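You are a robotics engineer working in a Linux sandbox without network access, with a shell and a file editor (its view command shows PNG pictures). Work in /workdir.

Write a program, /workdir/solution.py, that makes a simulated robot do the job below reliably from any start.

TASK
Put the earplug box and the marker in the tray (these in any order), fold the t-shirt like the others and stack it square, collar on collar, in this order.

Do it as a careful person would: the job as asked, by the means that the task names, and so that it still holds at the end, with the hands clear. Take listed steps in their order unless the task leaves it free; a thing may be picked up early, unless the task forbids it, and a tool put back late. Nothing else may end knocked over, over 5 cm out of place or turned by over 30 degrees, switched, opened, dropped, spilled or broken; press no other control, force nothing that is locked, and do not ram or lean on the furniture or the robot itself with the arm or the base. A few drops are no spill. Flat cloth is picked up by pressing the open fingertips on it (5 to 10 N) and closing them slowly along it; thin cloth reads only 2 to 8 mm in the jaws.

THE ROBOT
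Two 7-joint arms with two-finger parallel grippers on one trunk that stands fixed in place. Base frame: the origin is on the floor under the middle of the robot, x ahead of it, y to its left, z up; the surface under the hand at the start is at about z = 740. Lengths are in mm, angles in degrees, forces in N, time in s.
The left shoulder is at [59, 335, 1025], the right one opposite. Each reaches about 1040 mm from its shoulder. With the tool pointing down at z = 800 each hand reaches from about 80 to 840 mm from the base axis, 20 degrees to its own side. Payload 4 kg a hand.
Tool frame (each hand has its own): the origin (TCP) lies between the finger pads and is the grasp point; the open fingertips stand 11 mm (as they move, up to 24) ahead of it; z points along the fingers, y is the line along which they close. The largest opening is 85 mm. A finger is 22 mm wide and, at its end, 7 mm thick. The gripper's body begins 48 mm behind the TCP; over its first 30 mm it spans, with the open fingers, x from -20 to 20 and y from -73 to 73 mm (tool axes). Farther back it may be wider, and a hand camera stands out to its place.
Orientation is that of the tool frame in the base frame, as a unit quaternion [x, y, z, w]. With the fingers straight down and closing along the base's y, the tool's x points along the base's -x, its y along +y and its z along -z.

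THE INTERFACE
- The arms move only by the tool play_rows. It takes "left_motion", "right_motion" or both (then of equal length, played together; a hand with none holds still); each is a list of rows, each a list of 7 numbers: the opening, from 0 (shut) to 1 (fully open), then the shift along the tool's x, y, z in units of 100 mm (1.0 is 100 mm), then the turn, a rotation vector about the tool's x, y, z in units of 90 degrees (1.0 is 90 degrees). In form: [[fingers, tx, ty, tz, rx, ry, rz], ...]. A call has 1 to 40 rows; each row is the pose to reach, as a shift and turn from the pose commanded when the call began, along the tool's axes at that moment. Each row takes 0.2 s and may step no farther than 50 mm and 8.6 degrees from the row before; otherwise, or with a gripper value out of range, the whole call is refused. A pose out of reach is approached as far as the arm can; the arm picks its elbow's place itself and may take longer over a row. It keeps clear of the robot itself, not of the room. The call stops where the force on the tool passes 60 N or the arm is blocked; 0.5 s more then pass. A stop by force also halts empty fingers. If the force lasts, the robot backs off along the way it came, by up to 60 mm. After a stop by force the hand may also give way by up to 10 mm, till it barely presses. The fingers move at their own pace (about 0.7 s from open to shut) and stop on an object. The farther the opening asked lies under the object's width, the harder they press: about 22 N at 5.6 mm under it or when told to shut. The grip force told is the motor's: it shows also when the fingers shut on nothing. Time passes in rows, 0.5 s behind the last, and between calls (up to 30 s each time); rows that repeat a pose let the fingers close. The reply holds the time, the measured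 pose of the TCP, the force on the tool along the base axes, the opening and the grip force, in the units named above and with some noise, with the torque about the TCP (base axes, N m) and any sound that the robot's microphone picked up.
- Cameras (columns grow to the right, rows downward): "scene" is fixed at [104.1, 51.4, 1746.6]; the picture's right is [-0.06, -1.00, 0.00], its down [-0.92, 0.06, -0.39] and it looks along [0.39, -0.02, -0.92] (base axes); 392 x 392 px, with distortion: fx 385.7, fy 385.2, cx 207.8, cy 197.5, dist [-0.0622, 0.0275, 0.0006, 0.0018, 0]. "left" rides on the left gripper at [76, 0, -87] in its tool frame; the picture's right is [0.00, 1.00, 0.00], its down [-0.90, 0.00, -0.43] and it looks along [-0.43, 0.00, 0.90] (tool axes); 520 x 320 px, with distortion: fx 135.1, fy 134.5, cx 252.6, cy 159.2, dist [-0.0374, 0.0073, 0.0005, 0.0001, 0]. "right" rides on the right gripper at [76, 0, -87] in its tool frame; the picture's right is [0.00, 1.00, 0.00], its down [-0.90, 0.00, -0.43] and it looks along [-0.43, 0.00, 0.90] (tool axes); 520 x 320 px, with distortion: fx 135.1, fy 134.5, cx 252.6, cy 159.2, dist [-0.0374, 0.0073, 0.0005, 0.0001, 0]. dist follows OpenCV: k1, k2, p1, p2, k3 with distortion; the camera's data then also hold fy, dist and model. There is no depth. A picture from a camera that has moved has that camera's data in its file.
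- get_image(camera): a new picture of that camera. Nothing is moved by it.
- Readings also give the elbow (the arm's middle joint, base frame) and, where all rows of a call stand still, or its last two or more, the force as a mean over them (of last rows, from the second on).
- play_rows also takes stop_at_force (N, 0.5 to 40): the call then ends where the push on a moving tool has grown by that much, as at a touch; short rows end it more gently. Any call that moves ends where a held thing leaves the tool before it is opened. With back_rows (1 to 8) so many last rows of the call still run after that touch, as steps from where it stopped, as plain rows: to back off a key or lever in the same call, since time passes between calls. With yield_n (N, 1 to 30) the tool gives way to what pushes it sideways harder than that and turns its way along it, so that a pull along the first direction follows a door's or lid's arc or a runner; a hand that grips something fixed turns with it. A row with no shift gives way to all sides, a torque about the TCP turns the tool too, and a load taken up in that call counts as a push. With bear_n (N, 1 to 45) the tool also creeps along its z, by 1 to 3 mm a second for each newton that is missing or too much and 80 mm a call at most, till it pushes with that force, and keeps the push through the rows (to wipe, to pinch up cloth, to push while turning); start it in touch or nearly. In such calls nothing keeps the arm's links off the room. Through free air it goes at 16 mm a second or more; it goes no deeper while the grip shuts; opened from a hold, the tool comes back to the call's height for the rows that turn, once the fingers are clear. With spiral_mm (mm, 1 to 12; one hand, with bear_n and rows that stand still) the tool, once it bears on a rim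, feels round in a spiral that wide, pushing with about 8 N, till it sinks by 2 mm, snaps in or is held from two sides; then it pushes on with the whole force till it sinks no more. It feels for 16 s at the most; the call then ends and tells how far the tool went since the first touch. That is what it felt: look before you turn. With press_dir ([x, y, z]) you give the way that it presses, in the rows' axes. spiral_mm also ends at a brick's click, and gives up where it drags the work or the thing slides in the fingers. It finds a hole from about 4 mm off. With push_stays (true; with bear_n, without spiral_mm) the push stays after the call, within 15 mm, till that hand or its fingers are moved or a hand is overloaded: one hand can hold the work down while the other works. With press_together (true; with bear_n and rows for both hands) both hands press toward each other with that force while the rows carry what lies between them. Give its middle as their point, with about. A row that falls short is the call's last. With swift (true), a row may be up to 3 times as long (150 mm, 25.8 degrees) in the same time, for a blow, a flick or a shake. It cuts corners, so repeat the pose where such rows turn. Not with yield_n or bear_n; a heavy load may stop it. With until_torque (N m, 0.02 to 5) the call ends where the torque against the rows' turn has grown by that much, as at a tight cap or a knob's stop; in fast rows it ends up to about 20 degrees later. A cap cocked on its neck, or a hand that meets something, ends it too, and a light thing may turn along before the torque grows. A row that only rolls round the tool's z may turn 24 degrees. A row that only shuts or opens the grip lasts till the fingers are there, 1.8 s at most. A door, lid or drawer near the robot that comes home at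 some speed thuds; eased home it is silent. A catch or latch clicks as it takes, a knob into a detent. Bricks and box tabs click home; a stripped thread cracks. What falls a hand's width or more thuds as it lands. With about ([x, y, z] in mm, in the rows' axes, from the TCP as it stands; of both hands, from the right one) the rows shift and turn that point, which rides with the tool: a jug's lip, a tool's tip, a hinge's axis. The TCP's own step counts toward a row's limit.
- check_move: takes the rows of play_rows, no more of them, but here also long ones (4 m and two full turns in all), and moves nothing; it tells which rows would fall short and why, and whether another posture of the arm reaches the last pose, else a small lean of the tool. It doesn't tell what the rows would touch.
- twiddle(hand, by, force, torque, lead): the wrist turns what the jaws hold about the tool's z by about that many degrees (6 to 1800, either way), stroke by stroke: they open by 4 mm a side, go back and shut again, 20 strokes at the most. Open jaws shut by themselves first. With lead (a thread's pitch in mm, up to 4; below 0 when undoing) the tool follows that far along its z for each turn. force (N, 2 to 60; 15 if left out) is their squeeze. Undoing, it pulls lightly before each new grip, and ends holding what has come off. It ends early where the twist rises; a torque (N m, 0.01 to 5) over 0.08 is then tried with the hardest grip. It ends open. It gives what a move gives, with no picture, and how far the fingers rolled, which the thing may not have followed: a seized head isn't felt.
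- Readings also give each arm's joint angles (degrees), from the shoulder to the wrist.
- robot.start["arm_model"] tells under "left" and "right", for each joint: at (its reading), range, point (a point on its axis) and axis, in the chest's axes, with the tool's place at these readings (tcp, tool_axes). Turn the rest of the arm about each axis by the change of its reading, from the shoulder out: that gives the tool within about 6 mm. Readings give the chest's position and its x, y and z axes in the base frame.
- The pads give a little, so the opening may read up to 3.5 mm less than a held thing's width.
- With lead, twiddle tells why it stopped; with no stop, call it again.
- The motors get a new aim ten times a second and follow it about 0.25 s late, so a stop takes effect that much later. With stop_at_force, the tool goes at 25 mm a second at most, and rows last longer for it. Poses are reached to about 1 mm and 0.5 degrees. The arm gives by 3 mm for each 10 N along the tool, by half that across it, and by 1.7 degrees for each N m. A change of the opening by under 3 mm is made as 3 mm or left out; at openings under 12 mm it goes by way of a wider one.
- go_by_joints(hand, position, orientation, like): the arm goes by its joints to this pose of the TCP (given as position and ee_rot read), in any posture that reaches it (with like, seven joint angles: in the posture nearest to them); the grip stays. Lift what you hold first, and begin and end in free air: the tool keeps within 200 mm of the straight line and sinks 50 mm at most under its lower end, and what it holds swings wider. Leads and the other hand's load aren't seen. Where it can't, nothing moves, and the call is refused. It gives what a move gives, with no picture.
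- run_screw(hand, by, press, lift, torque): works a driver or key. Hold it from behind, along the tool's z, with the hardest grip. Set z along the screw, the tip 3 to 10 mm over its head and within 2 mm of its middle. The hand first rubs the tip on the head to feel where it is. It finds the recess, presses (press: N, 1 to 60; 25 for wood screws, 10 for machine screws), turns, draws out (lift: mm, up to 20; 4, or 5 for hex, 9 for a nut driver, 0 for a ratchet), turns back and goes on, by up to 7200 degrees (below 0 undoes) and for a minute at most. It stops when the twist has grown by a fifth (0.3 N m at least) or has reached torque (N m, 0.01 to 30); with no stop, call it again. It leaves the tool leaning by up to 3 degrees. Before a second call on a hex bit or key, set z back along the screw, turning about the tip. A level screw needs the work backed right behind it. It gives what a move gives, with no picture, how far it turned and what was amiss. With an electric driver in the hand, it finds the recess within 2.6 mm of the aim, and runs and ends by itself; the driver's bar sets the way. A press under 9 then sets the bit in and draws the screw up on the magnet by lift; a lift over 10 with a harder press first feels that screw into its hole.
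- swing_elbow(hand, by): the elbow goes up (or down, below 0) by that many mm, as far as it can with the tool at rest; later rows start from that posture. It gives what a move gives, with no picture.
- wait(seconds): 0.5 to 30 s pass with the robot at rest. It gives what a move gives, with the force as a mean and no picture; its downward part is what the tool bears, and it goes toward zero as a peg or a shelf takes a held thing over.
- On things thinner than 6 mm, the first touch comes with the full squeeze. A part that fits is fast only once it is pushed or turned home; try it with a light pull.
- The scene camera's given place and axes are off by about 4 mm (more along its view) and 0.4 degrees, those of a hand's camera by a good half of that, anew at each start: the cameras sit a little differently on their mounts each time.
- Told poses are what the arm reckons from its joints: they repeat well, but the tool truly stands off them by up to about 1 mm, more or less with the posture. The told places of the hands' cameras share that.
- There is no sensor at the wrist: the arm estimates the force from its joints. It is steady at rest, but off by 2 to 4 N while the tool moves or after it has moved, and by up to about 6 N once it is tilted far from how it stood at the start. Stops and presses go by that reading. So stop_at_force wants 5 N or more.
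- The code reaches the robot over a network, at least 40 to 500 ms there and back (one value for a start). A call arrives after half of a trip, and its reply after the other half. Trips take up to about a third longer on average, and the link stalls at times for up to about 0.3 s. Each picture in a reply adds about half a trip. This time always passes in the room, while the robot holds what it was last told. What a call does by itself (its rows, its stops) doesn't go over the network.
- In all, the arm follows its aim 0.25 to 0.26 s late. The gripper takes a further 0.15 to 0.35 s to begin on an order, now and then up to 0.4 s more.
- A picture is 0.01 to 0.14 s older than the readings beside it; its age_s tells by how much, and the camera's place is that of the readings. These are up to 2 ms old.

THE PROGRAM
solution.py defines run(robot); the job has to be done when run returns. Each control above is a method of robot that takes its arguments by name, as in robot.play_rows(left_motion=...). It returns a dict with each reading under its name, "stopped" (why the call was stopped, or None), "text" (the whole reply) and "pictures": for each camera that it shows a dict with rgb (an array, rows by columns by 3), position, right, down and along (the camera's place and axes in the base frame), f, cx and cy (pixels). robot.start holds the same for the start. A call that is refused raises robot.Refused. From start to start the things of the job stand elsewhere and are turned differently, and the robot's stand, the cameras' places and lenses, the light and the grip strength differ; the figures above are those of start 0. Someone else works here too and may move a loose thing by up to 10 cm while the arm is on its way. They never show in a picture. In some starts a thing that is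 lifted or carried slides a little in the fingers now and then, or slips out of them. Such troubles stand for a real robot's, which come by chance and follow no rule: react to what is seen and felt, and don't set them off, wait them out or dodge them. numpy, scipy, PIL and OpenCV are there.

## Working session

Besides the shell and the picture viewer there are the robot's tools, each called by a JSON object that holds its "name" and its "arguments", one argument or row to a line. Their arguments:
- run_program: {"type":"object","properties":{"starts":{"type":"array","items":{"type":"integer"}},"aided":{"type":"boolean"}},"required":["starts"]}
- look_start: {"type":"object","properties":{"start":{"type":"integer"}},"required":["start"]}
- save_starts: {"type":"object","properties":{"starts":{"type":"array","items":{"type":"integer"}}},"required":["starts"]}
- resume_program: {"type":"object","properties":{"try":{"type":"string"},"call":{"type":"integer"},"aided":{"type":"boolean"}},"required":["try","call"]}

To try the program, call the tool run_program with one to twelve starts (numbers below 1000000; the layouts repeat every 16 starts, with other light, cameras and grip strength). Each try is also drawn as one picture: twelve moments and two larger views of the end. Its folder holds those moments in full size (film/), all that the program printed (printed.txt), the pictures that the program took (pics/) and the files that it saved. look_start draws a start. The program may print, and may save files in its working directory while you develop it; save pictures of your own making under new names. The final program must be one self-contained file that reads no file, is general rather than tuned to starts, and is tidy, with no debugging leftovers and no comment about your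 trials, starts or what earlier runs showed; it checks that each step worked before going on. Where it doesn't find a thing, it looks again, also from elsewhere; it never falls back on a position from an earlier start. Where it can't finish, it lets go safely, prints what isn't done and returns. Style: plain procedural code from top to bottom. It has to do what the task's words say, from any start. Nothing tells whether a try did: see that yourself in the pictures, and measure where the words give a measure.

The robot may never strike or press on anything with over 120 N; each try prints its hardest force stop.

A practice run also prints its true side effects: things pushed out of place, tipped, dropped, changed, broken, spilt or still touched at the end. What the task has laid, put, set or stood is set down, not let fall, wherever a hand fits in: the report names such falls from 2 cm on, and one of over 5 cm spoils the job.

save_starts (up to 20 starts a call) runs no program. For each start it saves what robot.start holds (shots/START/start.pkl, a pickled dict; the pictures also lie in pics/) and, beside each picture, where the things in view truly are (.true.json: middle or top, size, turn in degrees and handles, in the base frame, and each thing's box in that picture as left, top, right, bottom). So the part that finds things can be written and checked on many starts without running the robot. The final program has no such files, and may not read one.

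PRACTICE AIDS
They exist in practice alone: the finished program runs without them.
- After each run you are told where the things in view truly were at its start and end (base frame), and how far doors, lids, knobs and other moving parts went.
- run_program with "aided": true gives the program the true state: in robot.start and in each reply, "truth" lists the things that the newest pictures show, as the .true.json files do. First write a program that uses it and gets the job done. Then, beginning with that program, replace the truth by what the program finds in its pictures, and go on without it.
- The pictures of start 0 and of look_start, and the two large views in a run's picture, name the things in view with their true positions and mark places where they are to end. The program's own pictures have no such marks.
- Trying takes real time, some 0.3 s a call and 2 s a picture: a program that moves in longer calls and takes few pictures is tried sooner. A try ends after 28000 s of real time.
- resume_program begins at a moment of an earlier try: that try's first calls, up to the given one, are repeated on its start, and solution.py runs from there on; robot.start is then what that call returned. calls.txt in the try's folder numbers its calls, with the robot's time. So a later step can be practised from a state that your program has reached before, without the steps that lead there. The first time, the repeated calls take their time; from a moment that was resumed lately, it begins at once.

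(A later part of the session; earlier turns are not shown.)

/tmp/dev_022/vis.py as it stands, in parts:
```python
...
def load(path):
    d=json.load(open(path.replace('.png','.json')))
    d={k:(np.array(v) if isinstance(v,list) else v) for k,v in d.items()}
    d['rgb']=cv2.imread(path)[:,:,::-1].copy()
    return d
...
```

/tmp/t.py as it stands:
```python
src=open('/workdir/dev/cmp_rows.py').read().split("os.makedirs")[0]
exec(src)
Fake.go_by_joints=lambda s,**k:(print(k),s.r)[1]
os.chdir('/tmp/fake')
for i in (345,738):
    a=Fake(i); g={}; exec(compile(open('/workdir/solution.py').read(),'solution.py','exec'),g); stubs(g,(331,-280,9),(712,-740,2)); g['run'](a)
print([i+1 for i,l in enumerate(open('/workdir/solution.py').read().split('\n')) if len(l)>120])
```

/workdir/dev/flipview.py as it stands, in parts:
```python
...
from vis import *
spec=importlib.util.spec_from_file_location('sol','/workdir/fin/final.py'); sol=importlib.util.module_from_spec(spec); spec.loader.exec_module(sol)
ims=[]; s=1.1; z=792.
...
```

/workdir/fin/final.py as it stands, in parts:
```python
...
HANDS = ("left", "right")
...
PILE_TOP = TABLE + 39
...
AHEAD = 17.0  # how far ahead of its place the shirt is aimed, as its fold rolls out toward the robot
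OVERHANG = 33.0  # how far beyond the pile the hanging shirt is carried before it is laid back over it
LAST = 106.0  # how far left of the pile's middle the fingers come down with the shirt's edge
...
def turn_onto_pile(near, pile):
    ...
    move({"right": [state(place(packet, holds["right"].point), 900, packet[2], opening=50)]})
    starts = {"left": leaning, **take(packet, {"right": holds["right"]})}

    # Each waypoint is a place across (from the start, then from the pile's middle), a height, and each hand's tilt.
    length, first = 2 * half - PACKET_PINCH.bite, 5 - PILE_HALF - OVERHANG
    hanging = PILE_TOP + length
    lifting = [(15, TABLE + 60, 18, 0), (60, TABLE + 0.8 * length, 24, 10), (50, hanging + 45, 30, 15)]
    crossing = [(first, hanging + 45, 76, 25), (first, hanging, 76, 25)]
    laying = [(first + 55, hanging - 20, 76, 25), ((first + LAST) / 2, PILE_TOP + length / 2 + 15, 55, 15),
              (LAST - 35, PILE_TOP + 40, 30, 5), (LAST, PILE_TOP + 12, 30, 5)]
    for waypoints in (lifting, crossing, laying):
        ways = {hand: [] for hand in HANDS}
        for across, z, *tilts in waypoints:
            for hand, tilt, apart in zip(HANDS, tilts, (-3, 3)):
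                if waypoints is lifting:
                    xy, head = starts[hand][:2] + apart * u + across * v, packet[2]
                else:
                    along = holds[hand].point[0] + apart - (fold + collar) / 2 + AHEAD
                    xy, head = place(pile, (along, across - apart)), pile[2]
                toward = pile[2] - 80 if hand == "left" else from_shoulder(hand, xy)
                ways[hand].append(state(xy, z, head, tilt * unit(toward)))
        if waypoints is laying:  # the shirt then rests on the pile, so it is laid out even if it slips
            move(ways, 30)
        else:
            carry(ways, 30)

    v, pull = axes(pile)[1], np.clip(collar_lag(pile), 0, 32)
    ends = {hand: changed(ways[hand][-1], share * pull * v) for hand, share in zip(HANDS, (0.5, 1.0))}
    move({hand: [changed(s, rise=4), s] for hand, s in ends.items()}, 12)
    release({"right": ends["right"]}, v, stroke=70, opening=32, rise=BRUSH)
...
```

View /tmp/s.png

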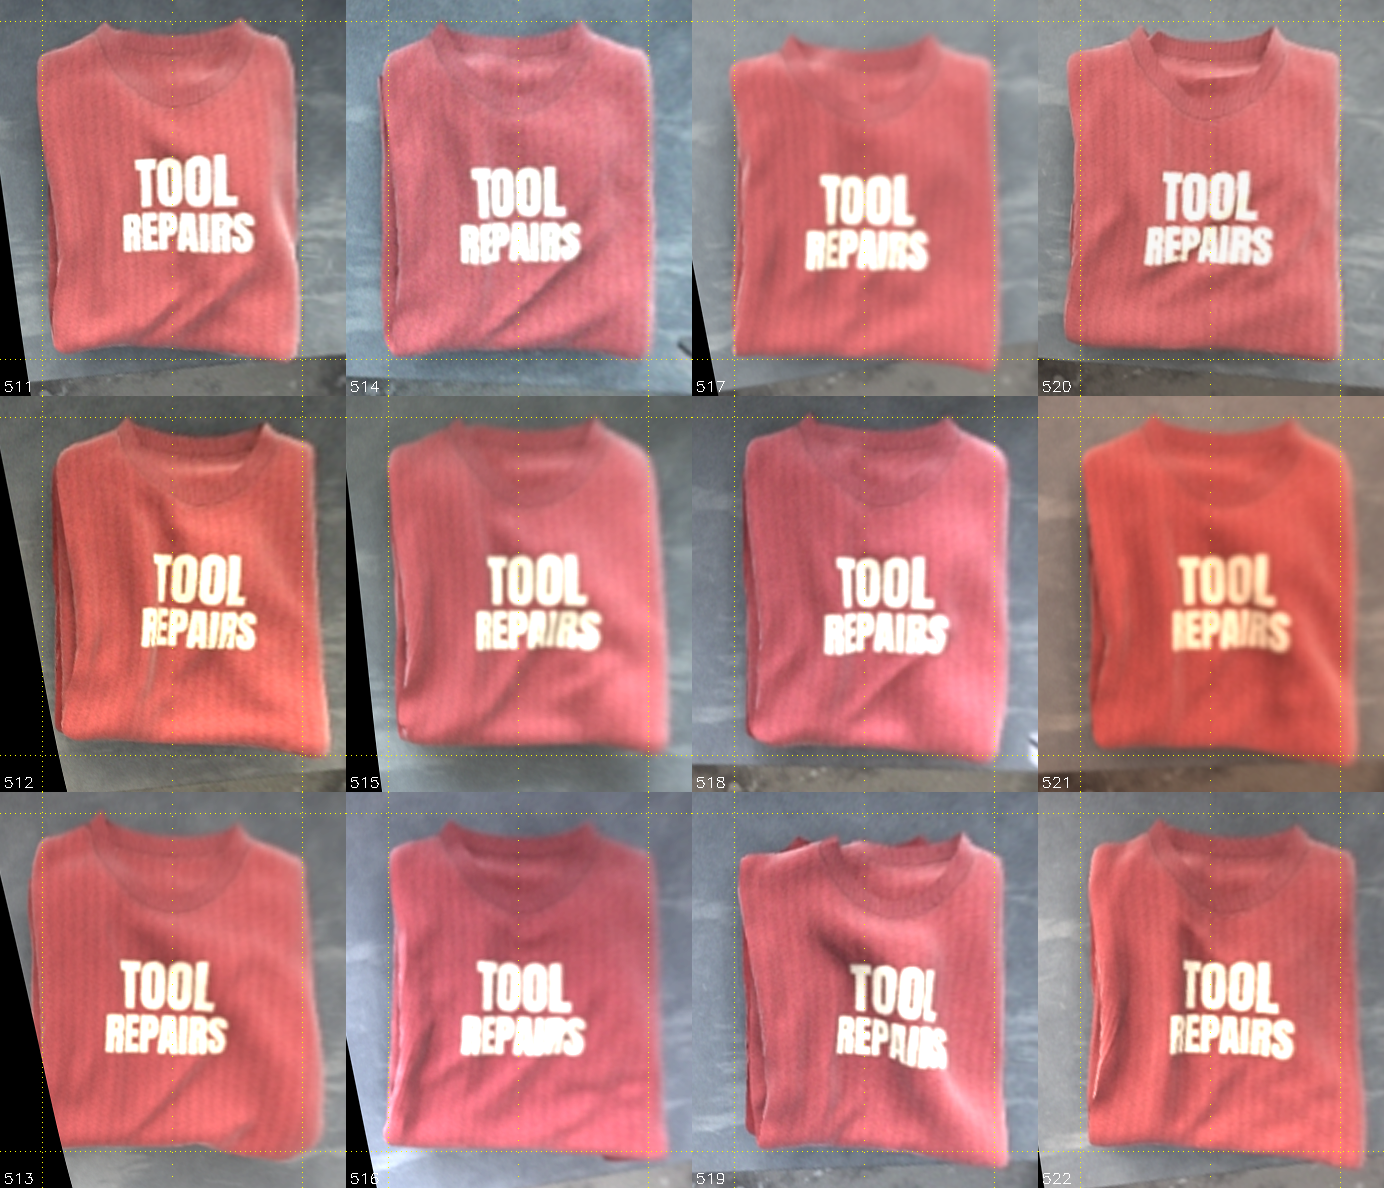

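```bash
cd /workdir && cp fin/final.py fin/final_036.py && python3 - <<'E'
p='fin/final.py'; s=open(p).read()
old=s[s.index("    laying = [(first + 55"):s.index("        ways = {hand: [] for hand in HANDS}\n        for across")]
new='''    laying = [[(first + 55, hanging - 20, 76, 25)], [((first + LAST) / 2, PILE_TOP + length / 2 + 15, 55, 15)],
              [(LAST - 35, PILE_TOP + 40, 30, 5), (LAST, PILE_TOP + 12, 30, 5)]]  # in parts, so that the cloth settles
    for waypoints in (lifting, crossing, *laying):
'''
s=s.replace(old,new)
s=s.replace("        if waypoints is laying:  # the shirt then rests","        if waypoints in laying:  # the shirt then rests")
s=s.replace("OVERHANG = 33.0","OVERHANG = 25.0")
open(p,'w').write(s)
E
diff fin/final_036.py fin/final.py; cp fin/final.py solution.py; python3 /tmp/t.py
```

```text
862c862
< OVERHANG = 33.0  # how far beyond the pile the hanging shirt is carried before it is laid back over it
---
> OVERHANG = 25.0  # how far beyond the pile the hanging shirt is carried before it is laid back over it
949,951c949,951
<     laying = [(first + 55, hanging - 20, 76, 25), ((first + LAST) / 2, PILE_TOP + length / 2 + 15, 55, 15),
<               (LAST - 35, PILE_TOP + 40, 30, 5), (LAST, PILE_TOP + 12, 30, 5)]
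<     for waypoints in (lifting, crossing, laying):
---
>     laying = [[(first + 55, hanging - 20, 76, 25)], [((first + LAST) / 2, PILE_TOP + length / 2 + 15, 55, 15)],
>               [(LAST - 35, PILE_TOP + 40, 30, 5), (LAST, PILE_TOP + 12, 30, 5)]]  # in parts, so that the cloth settles
>     for waypoints in (lifting, crossing, *laying):
962c962
<         if waypoints is laying:  # the shirt then rests on the pile, so it is laid out even if it slips
---
>         if waypoints in laying:  # the shirt then rests on the pile, so it is laid out even if it slips
Done.
{'hand': 'left', 'position': [480.0, 149.99999999999994, 1053.0], 'orientation': [-6.136584296267955e-17, 1.0, 0.0, -2.168404344971009e-19], 'like': [0, 25, -35, 80, 15, 80, 145]}
Done.
[]
```

{"name": "run_program", "arguments": {
  "starts": [1124,1125,1126,1127,1128,1129,1130,1131,1132,1133,1134,1135]
}}

```text
start 1124: the program ran to its end; ended at 338 s after 161 calls; force stops 0; side effects: none; picture: runs/037_start1124/film.png
truly, at the start (base frame, mm): earplug box middle [444.0, 25.0, 751.0], turned -87.0 degrees; tray inside top [465.0, 272.0, 744.0], turned -63.0 degrees; marker middle [549.0, 89.0, 749.0], turned -6.0 degrees; red t-shirt middle [694.0, -223.0, 742.0], its own corners (two of the hem, then the upper outer ends) [[370.0, -526.0, 742.0], [292.0, -35.0, 742.0], [817.0, 163.0, 741.0], [930.0, -552.0, 741.0]], the middle of its top edge [1003.0, -174.0, 742.0], 100% lying open; tray middle [465.0, 272.0, 755.0], turned -63.0 degrees
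truly, at the end (base frame, mm): earplug box middle [472.0, 257.0, 755.0], turned 27.0 degrees; tray inside top [465.0, 272.0, 744.0], turned -63.0 degrees; marker middle [453.0, 288.0, 753.0], turned 27.0 degrees; red t-shirt middle [635.0, -721.0, 790.0], its own corners (two of the hem, then the upper outer ends) [[779.0, -664.0, 785.0], [769.0, -765.0, 781.0], [652.0, -810.0, 799.0], [707.0, -772.0, 798.0]], the middle of its top edge [822.0, -710.0, 781.0], 30% lying open; tray middle [465.0, 272.0, 755.0], turned -63.0 degrees; folded red t-shirt middle [646.0, -713.0, 769.0], turned -90.0 degrees; folded red t-shirt middle [650.0, -713.0, 750.0], turned -91.0 degrees
Done.

start 1125: the program ran to its end; ended at 357 s after 157 calls; force stops 0; side effects: none; picture: runs/037_start1125/film.png
truly, at the start (base frame, mm): earplug box middle [333.0, 60.0, 751.0], turned -85.0 degrees; tray inside top [381.0, 263.0, 744.0], turned -70.0 degrees; marker middle [452.0, 113.0, 749.0], turned -32.0 degrees; red t-shirt middle [694.0, -223.0, 742.0], its own corners (two of the hem, then the upper outer ends) [[370.0, -526.0, 742.0], [292.0, -35.0, 742.0], [817.0, 163.0, 741.0], [930.0, -552.0, 741.0]], the middle of its top edge [1003.0, -174.0, 742.0], 100% lying open; tray middle [381.0, 263.0, 755.0], turned -70.0 degrees
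truly, at the end (base frame, mm): earplug box middle [387.0, 248.0, 755.0], turned 20.0 degrees; tray inside top [381.0, 263.0, 744.0], turned -70.0 degrees; marker middle [376.0, 281.0, 753.0], turned -160.0 degrees; red t-shirt middle [606.0, -756.0, 791.0], its own corners (two of the hem, then the upper outer ends) [[757.0, -713.0, 795.0], [727.0, -768.0, 784.0], [682.0, -842.0, 795.0], [670.0, -811.0, 806.0]], the middle of its top edge [789.0, -734.0, 782.0], 29% lying open; tray middle [381.0, 263.0, 755.0], turned -70.0 degrees; folded red t-shirt middle [622.0, -731.0, 769.0], turned -87.0 degrees; folded red t-shirt middle [626.0, -736.0, 750.0], turned -89.0 degrees
Done.

start 1126: the program ran to its end; ended at 385 s after 159 calls; force stops 0; side effects: none; picture: runs/037_start1126/film.png
truly, at the start (base frame, mm): earplug box middle [352.0, 100.0, 751.0], turned -91.0 degrees; tray inside top [386.0, 297.0, 744.0], turned -77.0 degrees; marker middle [457.0, 96.0, 749.0], turned -16.0 degrees; red t-shirt middle [694.0, -173.0, 742.0], its own corners (two of the hem, then the upper outer ends) [[370.0, -476.0, 742.0], [292.0, 16.0, 742.0], [816.0, 213.0, 741.0], [931.0, -501.0, 741.0]], the middle of its top edge [1003.0, -123.0, 742.0], 100% lying open; tray middle [386.0, 297.0, 755.0], turned -77.0 degrees
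truly, at the end (base frame, mm): earplug box middle [391.0, 281.0, 755.0], turned 14.0 degrees; tray inside top [386.0, 297.0, 744.0], turned -77.0 degrees; marker middle [383.0, 312.0, 753.0], turned 13.0 degrees; red t-shirt middle [599.0, -675.0, 791.0], its own corners (two of the hem, then the upper outer ends) [[738.0, -600.0, 794.0], [732.0, -681.0, 781.0], [619.0, -749.0, 800.0], [675.0, -715.0, 804.0]], the middle of its top edge [785.0, -643.0, 781.0], 30% lying open; tray middle [386.0, 297.0, 755.0], turned -77.0 degrees; folded red t-shirt middle [613.0, -659.0, 769.0], turned -81.0 degrees; folded red t-shirt middle [618.0, -662.0, 750.0], turned -82.0 degrees
Done.

start 1127: the program ran to its end; ended at 344 s after 156 calls; force stops 0; side effects: none; picture: runs/037_start1127/film.png
truly, at the start (base frame, mm): earplug box middle [453.0, 65.0, 751.0], turned -32.0 degrees; tray inside top [382.0, 264.0, 744.0], turned -44.0 degrees; marker middle [583.0, 92.0, 749.0], turned 21.0 degrees; red t-shirt middle [694.0, -223.0, 742.0], its own corners (two of the hem, then the upper outer ends) [[370.0, -526.0, 742.0], [292.0, -34.0, 742.0], [816.0, 163.0, 741.0], [931.0, -551.0, 741.0]], the middle of its top edge [1003.0, -173.0, 742.0], 100% lying open; tray middle [382.0, 264.0, 755.0], turned -44.0 degrees
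truly, at the end (base frame, mm): earplug box middle [399.0, 251.0, 755.0], turned 46.0 degrees; tray inside top [382.0, 264.0, 744.0], turned -44.0 degrees; marker middle [369.0, 277.0, 753.0], turned 46.0 degrees; red t-shirt middle [597.0, -719.0, 790.0], its own corners (two of the hem, then the upper outer ends) [[739.0, -656.0, 795.0], [724.0, -730.0, 781.0], [669.0, -789.0, 791.0], [669.0, -768.0, 803.0]], the middle of its top edge [781.0, -697.0, 781.0], 29% lying open; tray middle [382.0, 264.0, 755.0], turned -44.0 degrees; folded red t-shirt middle [618.0, -713.0, 769.0], turned -83.0 degrees; folded red t-shirt middle [625.0, -714.0, 750.0], turned -84.0 degrees
Done.

start 1128: the program ran to its end; ended at 375 s after 167 calls; force stops 0; side effects: none; picture: runs/037_start1128/film.png
truly, at the start (base frame, mm): earplug box middle [340.0, 40.0, 751.0], turned -85.0 degrees; tray inside top [385.0, 252.0, 744.0], turned -96.0 degrees; marker middle [449.0, 105.0, 749.0], turned -28.0 degrees; red t-shirt middle [694.0, -223.0, 742.0], its own corners (two of the hem, then the upper outer ends) [[370.0, -526.0, 742.0], [292.0, -34.0, 742.0], [816.0, 163.0, 741.0], [931.0, -551.0, 741.0]], the middle of its top edge [1003.0, -173.0, 742.0], 100% lying open; tray middle [385.0, 252.0, 755.0], turned -96.0 degrees
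truly, at the end (base frame, mm): earplug box middle [386.0, 230.0, 755.0], turned -6.0 degrees; tray inside top [385.0, 252.0, 744.0], turned -96.0 degrees; marker middle [389.0, 268.0, 753.0], turned 173.0 degrees; red t-shirt middle [604.0, -733.0, 791.0], its own corners (two of the hem, then the upper outer ends) [[724.0, -642.0, 796.0], [749.0, -758.0, 781.0], [630.0, -827.0, 794.0], [669.0, -757.0, 796.0]], the middle of its top edge [786.0, -692.0, 781.0], 30% lying open; tray middle [385.0, 252.0, 755.0], turned -96.0 degrees; folded red t-shirt middle [616.0, -725.0, 769.0], turned -78.0 degrees; folded red t-shirt middle [622.0, -726.0, 750.0], turned -79.0 degrees
Done.

start 1129: the program ran to its end; ended at 315 s after 156 calls; force stops 0; side effects: none; picture: runs/037_start1129/film.png
truly, at the start (base frame, mm): earplug box middle [378.0, 101.0, 751.0], turned -36.0 degrees; tray inside top [384.0, 252.0, 744.0], turned -62.0 degrees; marker middle [540.0, 83.0, 749.0], turned 28.0 degrees; red t-shirt middle [694.0, -223.0, 742.0], its own corners (two of the hem, then the upper outer ends) [[370.0, -526.0, 742.0], [292.0, -35.0, 742.0], [817.0, 163.0, 741.0], [930.0, -552.0, 741.0]], the middle of its top edge [1003.0, -174.0, 742.0], 100% lying open; tray middle [384.0, 252.0, 755.0], turned -62.0 degrees
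truly, at the end (base frame, mm): earplug box middle [397.0, 232.0, 755.0], turned 28.0 degrees; tray inside top [384.0, 252.0, 744.0], turned -62.0 degrees; marker middle [372.0, 266.0, 753.0], turned 29.0 degrees; red t-shirt middle [596.0, -724.0, 790.0], its own corners (two of the hem, then the upper outer ends) [[742.0, -652.0, 794.0], [732.0, -741.0, 781.0], [648.0, -792.0, 795.0], [672.0, -768.0, 803.0]], the middle of its top edge [779.0, -698.0, 781.0], 29% lying open; tray middle [384.0, 252.0, 755.0], turned -62.0 degrees; folded red t-shirt middle [611.0, -705.0, 769.0], turned -83.0 degrees; folded red t-shirt middle [616.0, -706.0, 750.0], turned -84.0 degrees
Done.

start 1130: the program ran to its end; ended at 363 s after 156 calls; force stops 0; side effects: none; picture: runs/037_start1130/film.png
truly, at the start (base frame, mm): earplug box middle [388.0, 90.0, 751.0], turned -55.0 degrees; tray inside top [401.0, 279.0, 744.0], turned -112.0 degrees; marker middle [602.0, 123.0, 749.0], turned -6.0 degrees; red t-shirt middle [694.0, -223.0, 742.0], its own corners (two of the hem, then the upper outer ends) [[370.0, -526.0, 742.0], [292.0, -34.0, 742.0], [816.0, 163.0, 741.0], [931.0, -551.0, 741.0]], the middle of its top edge [1003.0, -173.0, 742.0], 100% lying open; tray middle [401.0, 279.0, 755.0], turned -112.0 degrees
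truly, at the end (base frame, mm): earplug box middle [407.0, 298.0, 755.0], turned -23.0 degrees; tray inside top [401.0, 279.0, 744.0], turned -112.0 degrees; marker middle [395.0, 261.0, 753.0], turned 158.0 degrees; red t-shirt middle [603.0, -696.0, 791.0], its own corners (two of the hem, then the upper outer ends) [[747.0, -642.0, 784.0], [732.0, -706.0, 781.0], [645.0, -768.0, 790.0], [678.0, -739.0, 802.0]], the middle of its top edge [792.0, -706.0, 781.0], 29% lying open; tray middle [401.0, 279.0, 755.0], turned -112.0 degrees; folded red t-shirt middle [615.0, -701.0, 769.0], turned -90.0 degrees; folded red t-shirt middle [621.0, -703.0, 750.0], turned -91.0 degrees
Done.

start 1131: the program ran to its end; ended at 350 s after 157 calls; force stops 0; side effects: none; picture: runs/037_start1131/film.png
truly, at the start (base frame, mm): earplug box middle [385.0, 140.0, 751.0], turned -76.0 degrees; tray inside top [433.0, 269.0, 744.0], turned -68.0 degrees; marker middle [485.0, 64.0, 749.0], turned -8.0 degrees; red t-shirt middle [694.0, -223.0, 742.0], its own corners (two of the hem, then the upper outer ends) [[370.0, -526.0, 742.0], [292.0, -35.0, 742.0], [817.0, 163.0, 741.0], [930.0, -552.0, 741.0]], the middle of its top edge [1003.0, -174.0, 742.0], 100% lying open; tray middle [433.0, 269.0, 755.0], turned -68.0 degrees
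truly, at the end (base frame, mm): earplug box middle [439.0, 245.0, 755.0], turned -157.0 degrees; tray inside top [435.0, 263.0, 744.0], turned -68.0 degrees; marker middle [414.0, 298.0, 753.0], turned 23.0 degrees; red t-shirt middle [683.0, -750.0, 791.0], its own corners (two of the hem, then the upper outer ends) [[803.0, -662.0, 796.0], [802.0, -743.0, 782.0], [765.0, -794.0, 790.0], [764.0, -776.0, 803.0]], the middle of its top edge [870.0, -717.0, 782.0], 30% lying open; tray middle [435.0, 263.0, 755.0], turned -68.0 degrees; folded red t-shirt middle [694.0, -742.0, 769.0], turned -82.0 degrees; folded red t-shirt middle [695.0, -745.0, 750.0], turned -83.0 degrees
Done.

start 1132: the program ran to its end; ended at 354 s after 156 calls; force stops 0; side effects: none; picture: runs/037_start1132/film.png
truly, at the start (base frame, mm): earplug box middle [346.0, 16.0, 751.0], turned -36.0 degrees; tray inside top [421.0, 264.0, 744.0], turned -73.0 degrees; marker middle [546.0, 116.0, 749.0], turned 9.0 degrees; red t-shirt middle [694.0, -223.0, 742.0], its own corners (two of the hem, then the upper outer ends) [[370.0, -526.0, 742.0], [292.0, -34.0, 742.0], [816.0, 163.0, 741.0], [931.0, -551.0, 741.0]], the middle of its top edge [1003.0, -173.0, 742.0], 100% lying open; tray middle [421.0, 264.0, 755.0], turned -73.0 degrees
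truly, at the end (base frame, mm): earplug box middle [427.0, 248.0, 755.0], turned 17.0 degrees; tray inside top [421.0, 264.0, 744.0], turned -73.0 degrees; marker middle [413.0, 284.0, 753.0], turned 18.0 degrees; red t-shirt middle [631.0, -730.0, 790.0], its own corners (two of the hem, then the upper outer ends) [[781.0, -679.0, 786.0], [756.0, -748.0, 783.0], [661.0, -805.0, 798.0], [706.0, -780.0, 800.0]], the middle of its top edge [815.0, -716.0, 781.0], 29% lying open; tray middle [421.0, 264.0, 755.0], turned -73.0 degrees; folded red t-shirt middle [645.0, -720.0, 769.0], turned -87.0 degrees; folded red t-shirt middle [648.0, -722.0, 750.0], turned -89.0 degrees
Done.

start 1133: the program ran to its end; ended at 344 s after 158 calls; force stops 0; side effects: none; picture: runs/037_start1133/film.png
truly, at the start (base frame, mm): earplug box middle [373.0, 141.0, 751.0], turned -89.0 degrees; tray inside top [438.0, 282.0, 744.0], turned -61.0 degrees; marker middle [540.0, 49.0, 749.0], turned 16.0 degrees; red t-shirt middle [694.0, -223.0, 742.0], its own corners (two of the hem, then the upper outer ends) [[370.0, -526.0, 742.0], [292.0, -35.0, 742.0], [817.0, 163.0, 741.0], [930.0, -552.0, 741.0]], the middle of its top edge [1003.0, -174.0, 742.0], 100% lying open; tray middle [438.0, 282.0, 755.0], turned -61.0 degrees
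truly, at the end (base frame, mm): earplug box middle [448.0, 263.0, 755.0], turned 30.0 degrees; tray inside top [438.0, 282.0, 744.0], turned -61.0 degrees; marker middle [424.0, 299.0, 753.0], turned 30.0 degrees; red t-shirt middle [644.0, -728.0, 790.0], its own corners (two of the hem, then the upper outer ends) [[787.0, -670.0, 795.0], [777.0, -747.0, 781.0], [714.0, -793.0, 789.0], [714.0, -776.0, 802.0]], the middle of its top edge [830.0, -715.0, 781.0], 29% lying open; tray middle [438.0, 282.0, 755.0], turned -61.0 degrees; folded red t-shirt middle [656.0, -726.0, 769.0], turned -85.0 degrees; folded red t-shirt middle [658.0, -727.0, 750.0], turned -86.0 degrees
Done.

start 1134: the program ran to its end; ended at 354 s after 156 calls; force stops 0; side effects: none; picture: runs/037_start1134/film.png
truly, at the start (base frame, mm): earplug box middle [389.0, 124.0, 751.0], turned -33.0 degrees; tray inside top [451.0, 271.0, 744.0], turned -92.0 degrees; marker middle [528.0, 104.0, 749.0], turned 11.0 degrees; red t-shirt middle [694.0, -223.0, 742.0], its own corners (two of the hem, then the upper outer ends) [[370.0, -526.0, 742.0], [292.0, -34.0, 742.0], [816.0, 163.0, 741.0], [931.0, -551.0, 741.0]], the middle of its top edge [1003.0, -173.0, 742.0], 100% lying open; tray middle [451.0, 271.0, 755.0], turned -92.0 degrees
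truly, at the end (base frame, mm): earplug box middle [448.0, 253.0, 755.0], turned -2.0 degrees; tray inside top [451.0, 271.0, 744.0], turned -92.0 degrees; marker middle [448.0, 291.0, 753.0], turned -2.0 degrees; red t-shirt middle [609.0, -738.0, 791.0], its own corners (two of the hem, then the upper outer ends) [[757.0, -675.0, 796.0], [740.0, -754.0, 782.0], [681.0, -779.0, 786.0], [685.0, -781.0, 797.0]], the middle of its top edge [790.0, -736.0, 781.0], 29% lying open; tray middle [451.0, 271.0, 755.0], turned -92.0 degrees; folded red t-shirt middle [633.0, -725.0, 769.0], turned -86.0 degrees; folded red t-shirt middle [639.0, -730.0, 750.0], turned -87.0 degrees
Done.

start 1135: the program ran to its end; ended at 379 s after 156 calls; force stops 0; side effects: none; picture: runs/037_start1135/film.png
truly, at the start (base frame, mm): earplug box middle [362.0, 144.0, 751.0], turned -46.0 degrees; tray inside top [405.0, 270.0, 744.0], turned -106.0 degrees; marker middle [475.0, 45.0, 749.0], turned -6.0 degrees; red t-shirt middle [694.0, -223.0, 742.0], its own corners (two of the hem, then the upper outer ends) [[370.0, -526.0, 742.0], [292.0, -34.0, 742.0], [816.0, 163.0, 741.0], [931.0, -551.0, 741.0]], the middle of its top edge [1003.0, -173.0, 742.0], 100% lying open; tray middle [405.0, 270.0, 755.0], turned -106.0 degrees
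truly, at the end (base frame, mm): earplug box middle [398.0, 251.0, 755.0], turned -15.0 degrees; tray inside top [405.0, 270.0, 744.0], turned -106.0 degrees; marker middle [408.0, 290.0, 753.0], turned -16.0 degrees; red t-shirt middle [628.0, -741.0, 790.0], its own corners (two of the hem, then the upper outer ends) [[771.0, -673.0, 787.0], [777.0, -766.0, 781.0], [663.0, -669.0, 780.0], [711.0, -788.0, 797.0]], the middle of its top edge [805.0, -709.0, 781.0], 29% lying open; tray middle [405.0, 270.0, 755.0], turned -106.0 degrees; folded red t-shirt middle [643.0, -741.0, 769.0], turned -79.0 degrees
Done.
```

```bash
cd /workdir && cp fin/final.py fin/final_037.py && python3 dev/endview.py 037 "1124:646,-713,-90 1125:622,-731,-87 1126:613,-659,-81 1127:618,-713,-83 1128:616,-725,-78 1129:611,-705,-83 1130:615,-701,-90 1131:694,-742,-82 1132:645,-720,-87 1133:656,-726,-85 1134:633,-725,-86 1135:643,-741,-79"; python3 - <<'E'
import numpy as np
D={1124:((646,-713,-90),(822,-710),(635,-721)),1125:((622,-731,-87),(789,-734),(606,-756)),1126:((613,-659,-81),(785,-643),(599,-675)),1127:((618,-713,-83),(781,-697),(597,-719)),1128:((616,-725,-78),(786,-692),(604,-733)),1129:((611,-705,-83),(779,-698),(596,-724)),1130:((615,-701,-90),(792,-706),(603,-696)),1131:((694,-742,-82),(870,-717),(683,-750)),1132:((645,-720,-87),(815,-716),(631,-730)),1133:((656,-726,-85),(830,-715),(644,-728)),1134:((633,-725,-86),(790,-736),(609,-738)),1135:((643,-741,-79),(805,-709),(628,-741))}
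for k,(p,n,c) in D.items():
    a=np.radians(p[2]+90); R=np.array([[np.cos(a),np.sin(a)],[-np.sin(a),np.cos(a)]])
    print(k,'neck',np.round(R@(np.array(n)-p[:2])),'middle',np.round(R@(np.array(c)-p[:2])))
E
cat runs/037_*/printed.txt
```

```text
1124 near -183 far 181 left 150 right -153 size 303 x 365 left/right at u=-150,0,120: [(141, -147), (147, -145), (146, -146)]
1125 near -196 far 175 left 137 right -161 size 299 x 372 left/right at u=-150,0,120: [(130, -157), (133, -159), (136, -157)]
1126 near -191 far 188 left 136 right -156 size 292 x 379 left/right at u=-150,0,120: [(133, -152), (131, -154), (135, -155)]
1127 near -196 far 182 left 150 right -138 size 289 x 379 left/right at u=-150,0,120: [(147, -136), (150, -137), (147, -136)]
1128 near -185 far 183 left 144 right -150 size 295 x 369 left/right at u=-150,0,120: [(141, -142), (140, -149), (144, -147)]
1129 near -193 far 175 left 135 right -159 size 294 x 369 left/right at u=-150,0,120: [(130, -155), (132, -157), (135, -158)]
1130 near -189 far 186 left 151 right -134 size 285 x 376 left/right at u=-150,0,120: [(140, -131), (142, -130), (150, -125)]
1131 near -178 far 184 left 149 right -154 size 303 x 362 left/right at u=-150,0,120: [(132, -154), (146, -141), (144, -132)]
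1132 near -194 far 184 left 148 right -146 size 294 x 379 left/right at u=-150,0,120: [(144, -145), (144, -143), (144, -142)]
1133 near -191 far 184 left 151 right -141 size 292 x 376 left/right at u=-150,0,120: [(148, -139), (147, -138), (151, -135)]
1134 near -204 far 164 left 138 right -154 size 292 x 369 left/right at u=-150,0,120: [(135, -153), (136, -146), (135, -142)]
1135 near -187 far 179 left 153 right -136 size 290 x 366 left/right at u=-150,0,120: [(149, -132), (153, -130), (151, -131)]
1124 neck [176.   3.] middle [-11.  -8.]
1125 neck [167. -12.] middle [-17. -24.]
1126 neck [172. -11.] middle [-16. -14.]
1127 neck [164.  -4.] middle [-22.  -3.]
1128 neck [173.  -3.] middle [-13.  -5.]
1129 neck [168. -14.] middle [-17. -17.]
1130 neck [177.  -5.] middle [-12.   5.]
1131 neck [178.   0.] middle [-12.  -6.]
1132 neck [170.  -5.] middle [-15.  -9.]
1133 neck [174.  -4.] middle [-12.  -1.]
1134 neck [156. -22.] middle [-25. -11.]
1135 neck [165.   1.] middle [-15.   3.]
Done.
Done.
Done.
Done.
Done.
Done.
Done.
Done.
Done.
Done.
Done.
Done.
```

View /tmp/s.png

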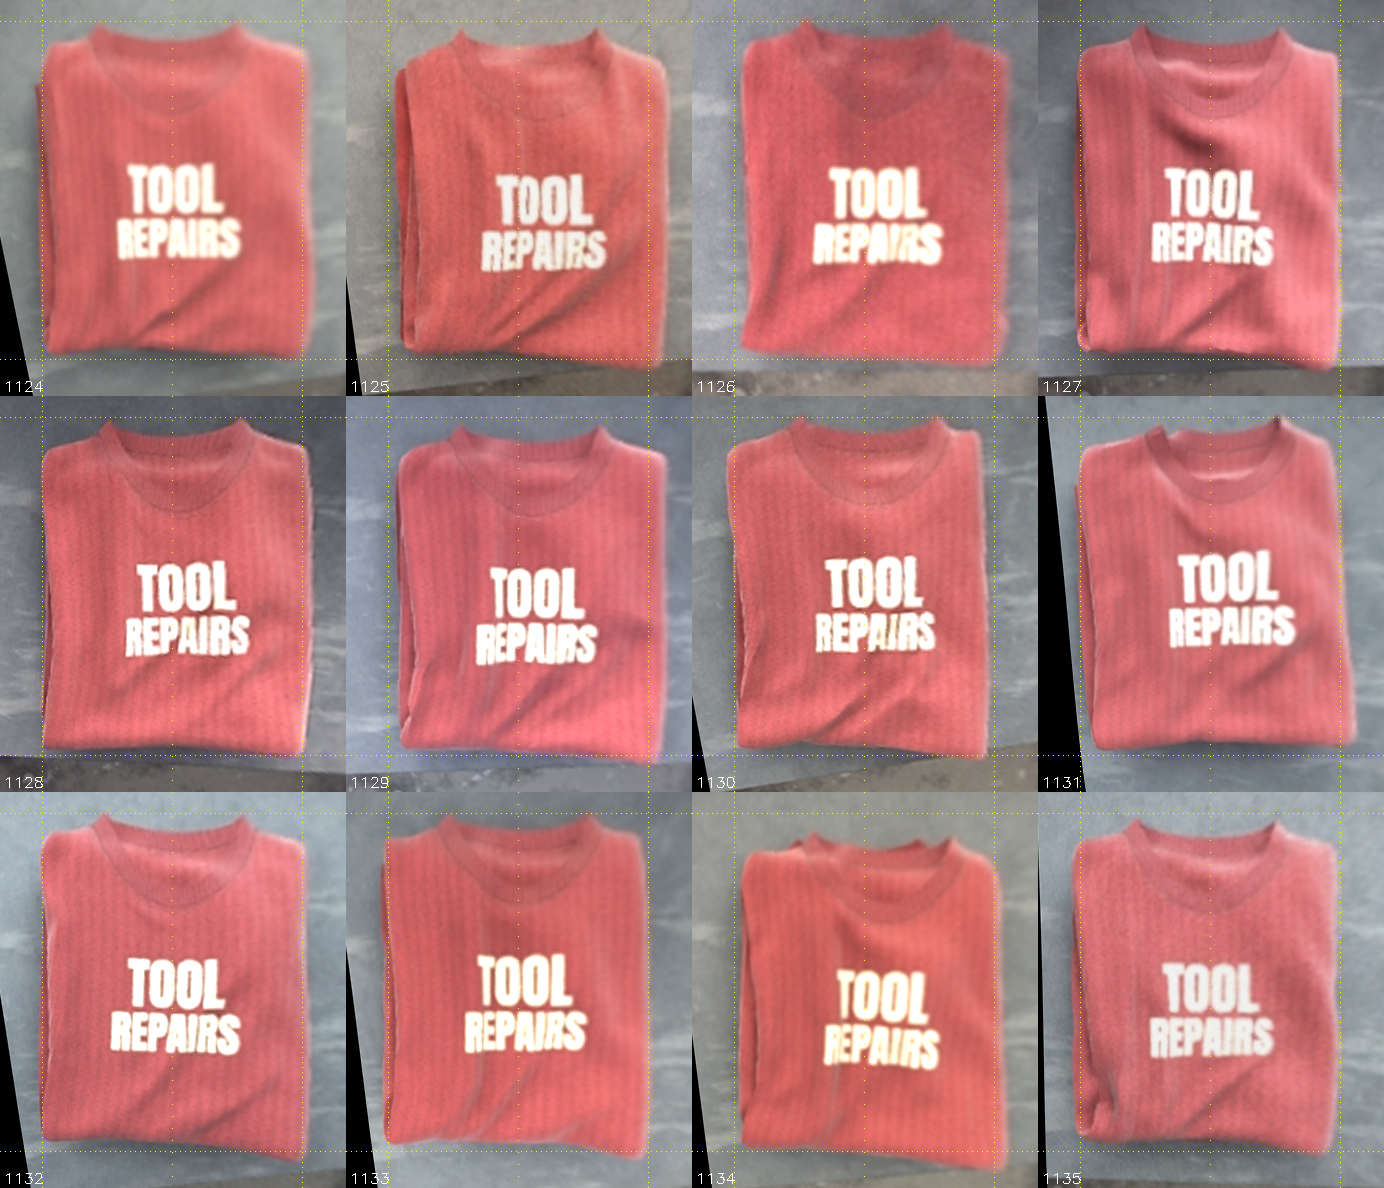

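View /workdir/runs/037_start1125/film.png

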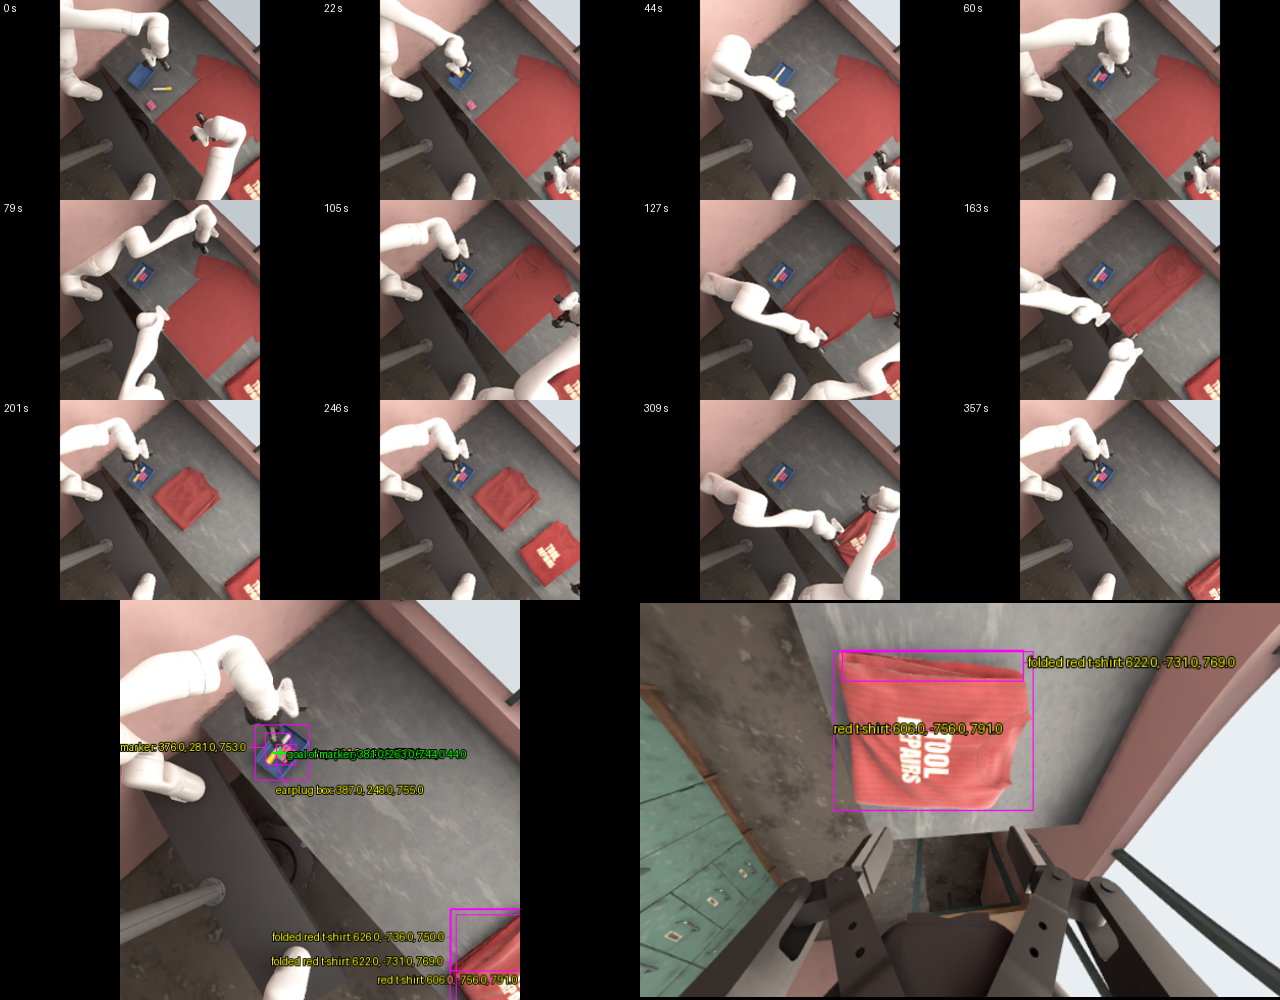

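```bash
cd /workdir && ls runs/037_start1134/film runs/037_start1134/pics | tr '\n' ' '; python3 dev/flipview.py 037
```

```text
runs/037_start1134/film: 00_0s.png 01_17s.png 02_42s.png 03_60s.png 04_79s.png 05_107s.png 06_128s.png 07_166s.png 08_203s.png 09_244s.png 10_305s.png 11_354s.png  runs/037_start1134/pics: 000_left.json 000_left.png 000_right.json 000_right.png 000_scene.json 000_scene.png 003_left.json 003_left.png 007_left.json 007_left.png 014_left.json 014_left.png 022_left.json 022_left.png 026_left.json 026_left.png 034_left.json 034_left.png 042_left.json 042_left.png 046_right.json 046_right.png 049_right.json 049_right.png 053_left.json 053_left.png 054_right.json 054_right.png 066_right.json 066_right.png 069_right.json 069_right.png 073_left.json 073_left.png 080_right.json 080_right.png 097_right.json 097_right.png 101_left.json 101_left.png 102_right.json 102_right.png 107_right.json 107_right.png 114_right.json 114_right.png 117_right.json 117_right.png 126_right.json 126_right.png 134_right.json 134_right.png 143_right.json 143_right.png 145_right.json 145_right.png 148_left.json 148_left.png 155_right.json 155_right.png 158_right.json 158_right.png 165_right.json 165_right.png 177_right.json 177_right.png 185_right.json 185_right.png 192_right.json 192_right.png 1124 home [ 645. -713.   -1.] pile [ 613. -400.   -2.] packet [562. -35.   7.] w 309 | near -182 far 183 left 155 right -147 [(146, -143), (151, -141), (152, -141)] mark [-24.   5.] [-35.   1.]
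1125 home [ 614. -734.    3.] pile [ 593. -377.    4.] packet [560. -18.   8.] w 314 | near -193 far 181 left 146 right -147 [(146, -137), (137, -145), (139, -144)] mark [-34.  -4.] [-34.  -0.]
1126 home [ 610. -662.    9.] pile [ 569. -368.   10.] packet [566.  -7.   6.] w 313 | near -190 far 191 left 155 right -143 [(154, -133), (147, -138), (150, -143)] mark [-27.   8.] [-36.   0.]
1127 home [ 618. -714.    7.] pile [ 579. -389.    7.] packet [571. -38.   9.] w 313 | near -199 far 182 left 159 right -127 [(158, -125), (158, -127), (157, -127)] mark [-31.  13.] [-35.  -1.]
1128 home [ 616. -727.   13.] pile [ 569. -426.   14.] packet [571. -49.   7.] w 314 | near -189 far 184 left 161 right -139 [(160, -124), (150, -136), (155, -137)] mark [-27.   4.] [-38.   0.]
1129 home [ 605. -708.    7.] pile [ 571. -400.    7.] packet [564. -48.   7.] w 313 | near -189 far 182 left 147 right -145 [(144, -138), (143, -143), (147, -144)] mark [-29.   2.] [-36.   0.]
1130 home [ 621. -702.    2.] pile [ 607. -382.    2.] packet [568. -21.   7.] w 309 | near -190 far 186 left 158 right -126 [(150, -122), (151, -123), (158, -124)] mark [-22.   1.] [-36.   0.]
1131 home [ 694. -744.    8.] pile [ 612. -374.    7.] packet [573. -24.   4.] w 306 | near -185 far 177 left 160 right -127 [(154, -127), (160, -122), (159, -120)] mark [-22.   3.] [-38.   1.]
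1132 home [ 645. -722.    2.] pile [ 605. -358.    3.] packet [563.  -7.   6.] w 308 | near -195 far 182 left 152 right -142 [(150, -141), (149, -138), (151, -137)] mark [-30.   7.] [-35.   1.]
1133 home [ 655. -728.    5.] pile [ 605. -365.    5.] packet [558. -21.   7.] w 319 | near -191 far 186 left 155 right -135 [(154, -133), (154, -134), (154, -134)] mark [-23.   3.] [-36.   2.]
1134 home [ 629. -728.    4.] pile [ 604. -374.    4.] packet [560. -18.  10.] w 314 | near -200 far 172 left 154 right -135 [(152, -135), (149, -130), (152, -127)] mark [-35.   3.] [-35.   1.]
1135 home [ 636. -744.    9.] pile [ 579. -382.    9.] packet [574. -37.  10.] w 309 | near -187 far 180 left 164 right -125 [(162, -119), (164, -117), (163, -123)] mark [-31.  17.] [-36.   1.]
```

```bash
cd /workdir && python3 - <<'E'
import glob,json,os
for d in sorted(glob.glob('runs/036_*')):
    out=[]
    for f in sorted(glob.glob(d+'/p[0-9]*_survey*.json')):
        T=json.load(open(f))['truth']
        s=T.get('red t-shirt')
        out.append(s['top_z'] if s else None)
    print(d[-3:],out)
print(s)
E
ls dev
```

```text
511 [746.0, 746.0, 763.0, 763.0, 766.0, 784.0, 784.0, 784.0, 784.0, 784.0, 784.0, 823.0, 823.0, 823.0]
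512 [746.0, 746.0, 771.0, 771.0, 771.0, 784.0, 784.0, 784.0, 784.0, 784.0, 784.0, 824.0, 824.0, 824.0]
513 [746.0, 746.0, 763.0, 763.0, 767.0, 781.0, 781.0, 781.0, 781.0, 781.0, 781.0, 822.0, 822.0, 822.0]
514 [746.0, 746.0, 763.0, 763.0, 765.0, 777.0, 777.0, 777.0, 777.0, 777.0, 777.0, 817.0, 817.0, 817.0]
515 [746.0, 746.0, 763.0, 763.0, 763.0, 787.0, 787.0, 787.0, 787.0, 787.0, 787.0, 819.0, 818.0, 818.0]
516 [746.0, 746.0, 760.0, 760.0, 765.0, 784.0, 784.0, 784.0, 784.0, 784.0, 784.0, 816.0, 816.0, 815.0]
517 [746.0, 746.0, 762.0, 762.0, 763.0, 787.0, 787.0, 787.0, 787.0, 787.0, 787.0, 819.0, 819.0, 819.0]
518 [746.0, 746.0, 765.0, 765.0, 764.0, 778.0, 778.0, 778.0, 778.0, 778.0, 778.0, 820.0, 820.0, 820.0]
519 [746.0, 746.0, 766.0, 766.0, 768.0, 786.0, 786.0, 786.0, 786.0, 786.0, 786.0, 824.0, 824.0, 823.0]
520 [746.0, 746.0, 762.0, 762.0, 763.0, 783.0, 783.0, 783.0, 783.0, 783.0, 783.0, 817.0, 816.0, 816.0]
521 [746.0, 746.0, 763.0, 763.0, 765.0, 778.0, 778.0, 778.0, 778.0, 778.0, 778.0, 823.0, 822.0, 822.0]
522 [746.0, 746.0, 760.0, 760.0, 764.0, 781.0, 781.0, 781.0, 781.0, 781.0, 781.0, 824.0, 824.0, 824.0]
{'name': 'red t-shirt', 'centre': [604.0, -721.0, 791.0], 'corners': [[447.0, -574.0, 795.0], [438.0, -855.0, 814.0], [779.0, -853.0, 788.0], [766.0, -567.0, 786.0]], 'top_z': 824.0, 'own_corners': [[750.0, -662.0, 793.0], [729.0, -750.0, 781.0], [626.0, -808.0, 792.0], [669.0, -760.0, 803.0]], 'lies_open': 0.3, 'neck': [794.0, -717.0, 781.0]}
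build.sh
build2.sh
bx.sh
cmp_rows.py
corn.py
e1.py
e2.py
e3.py
e4.py
e5.py
e6.py
e7.py
endview.py
fake.py
flipview.py
folds2.py
frame.py
grid.py
half2.py
kin.py
lib0.py
lib1.py
lib2.py
p_cloth.py
p_dev.py
p_head.py
p_move.py
p_see.py
p_things.py
packview.py
show.py
solution_036.py
spy2.py
summ.sh
t1.py
v1.py
v2.py
v3.py
v_dry.py
vis.py
w1.py
w2.py
x_flip.py
x_full.py
xview.py
```

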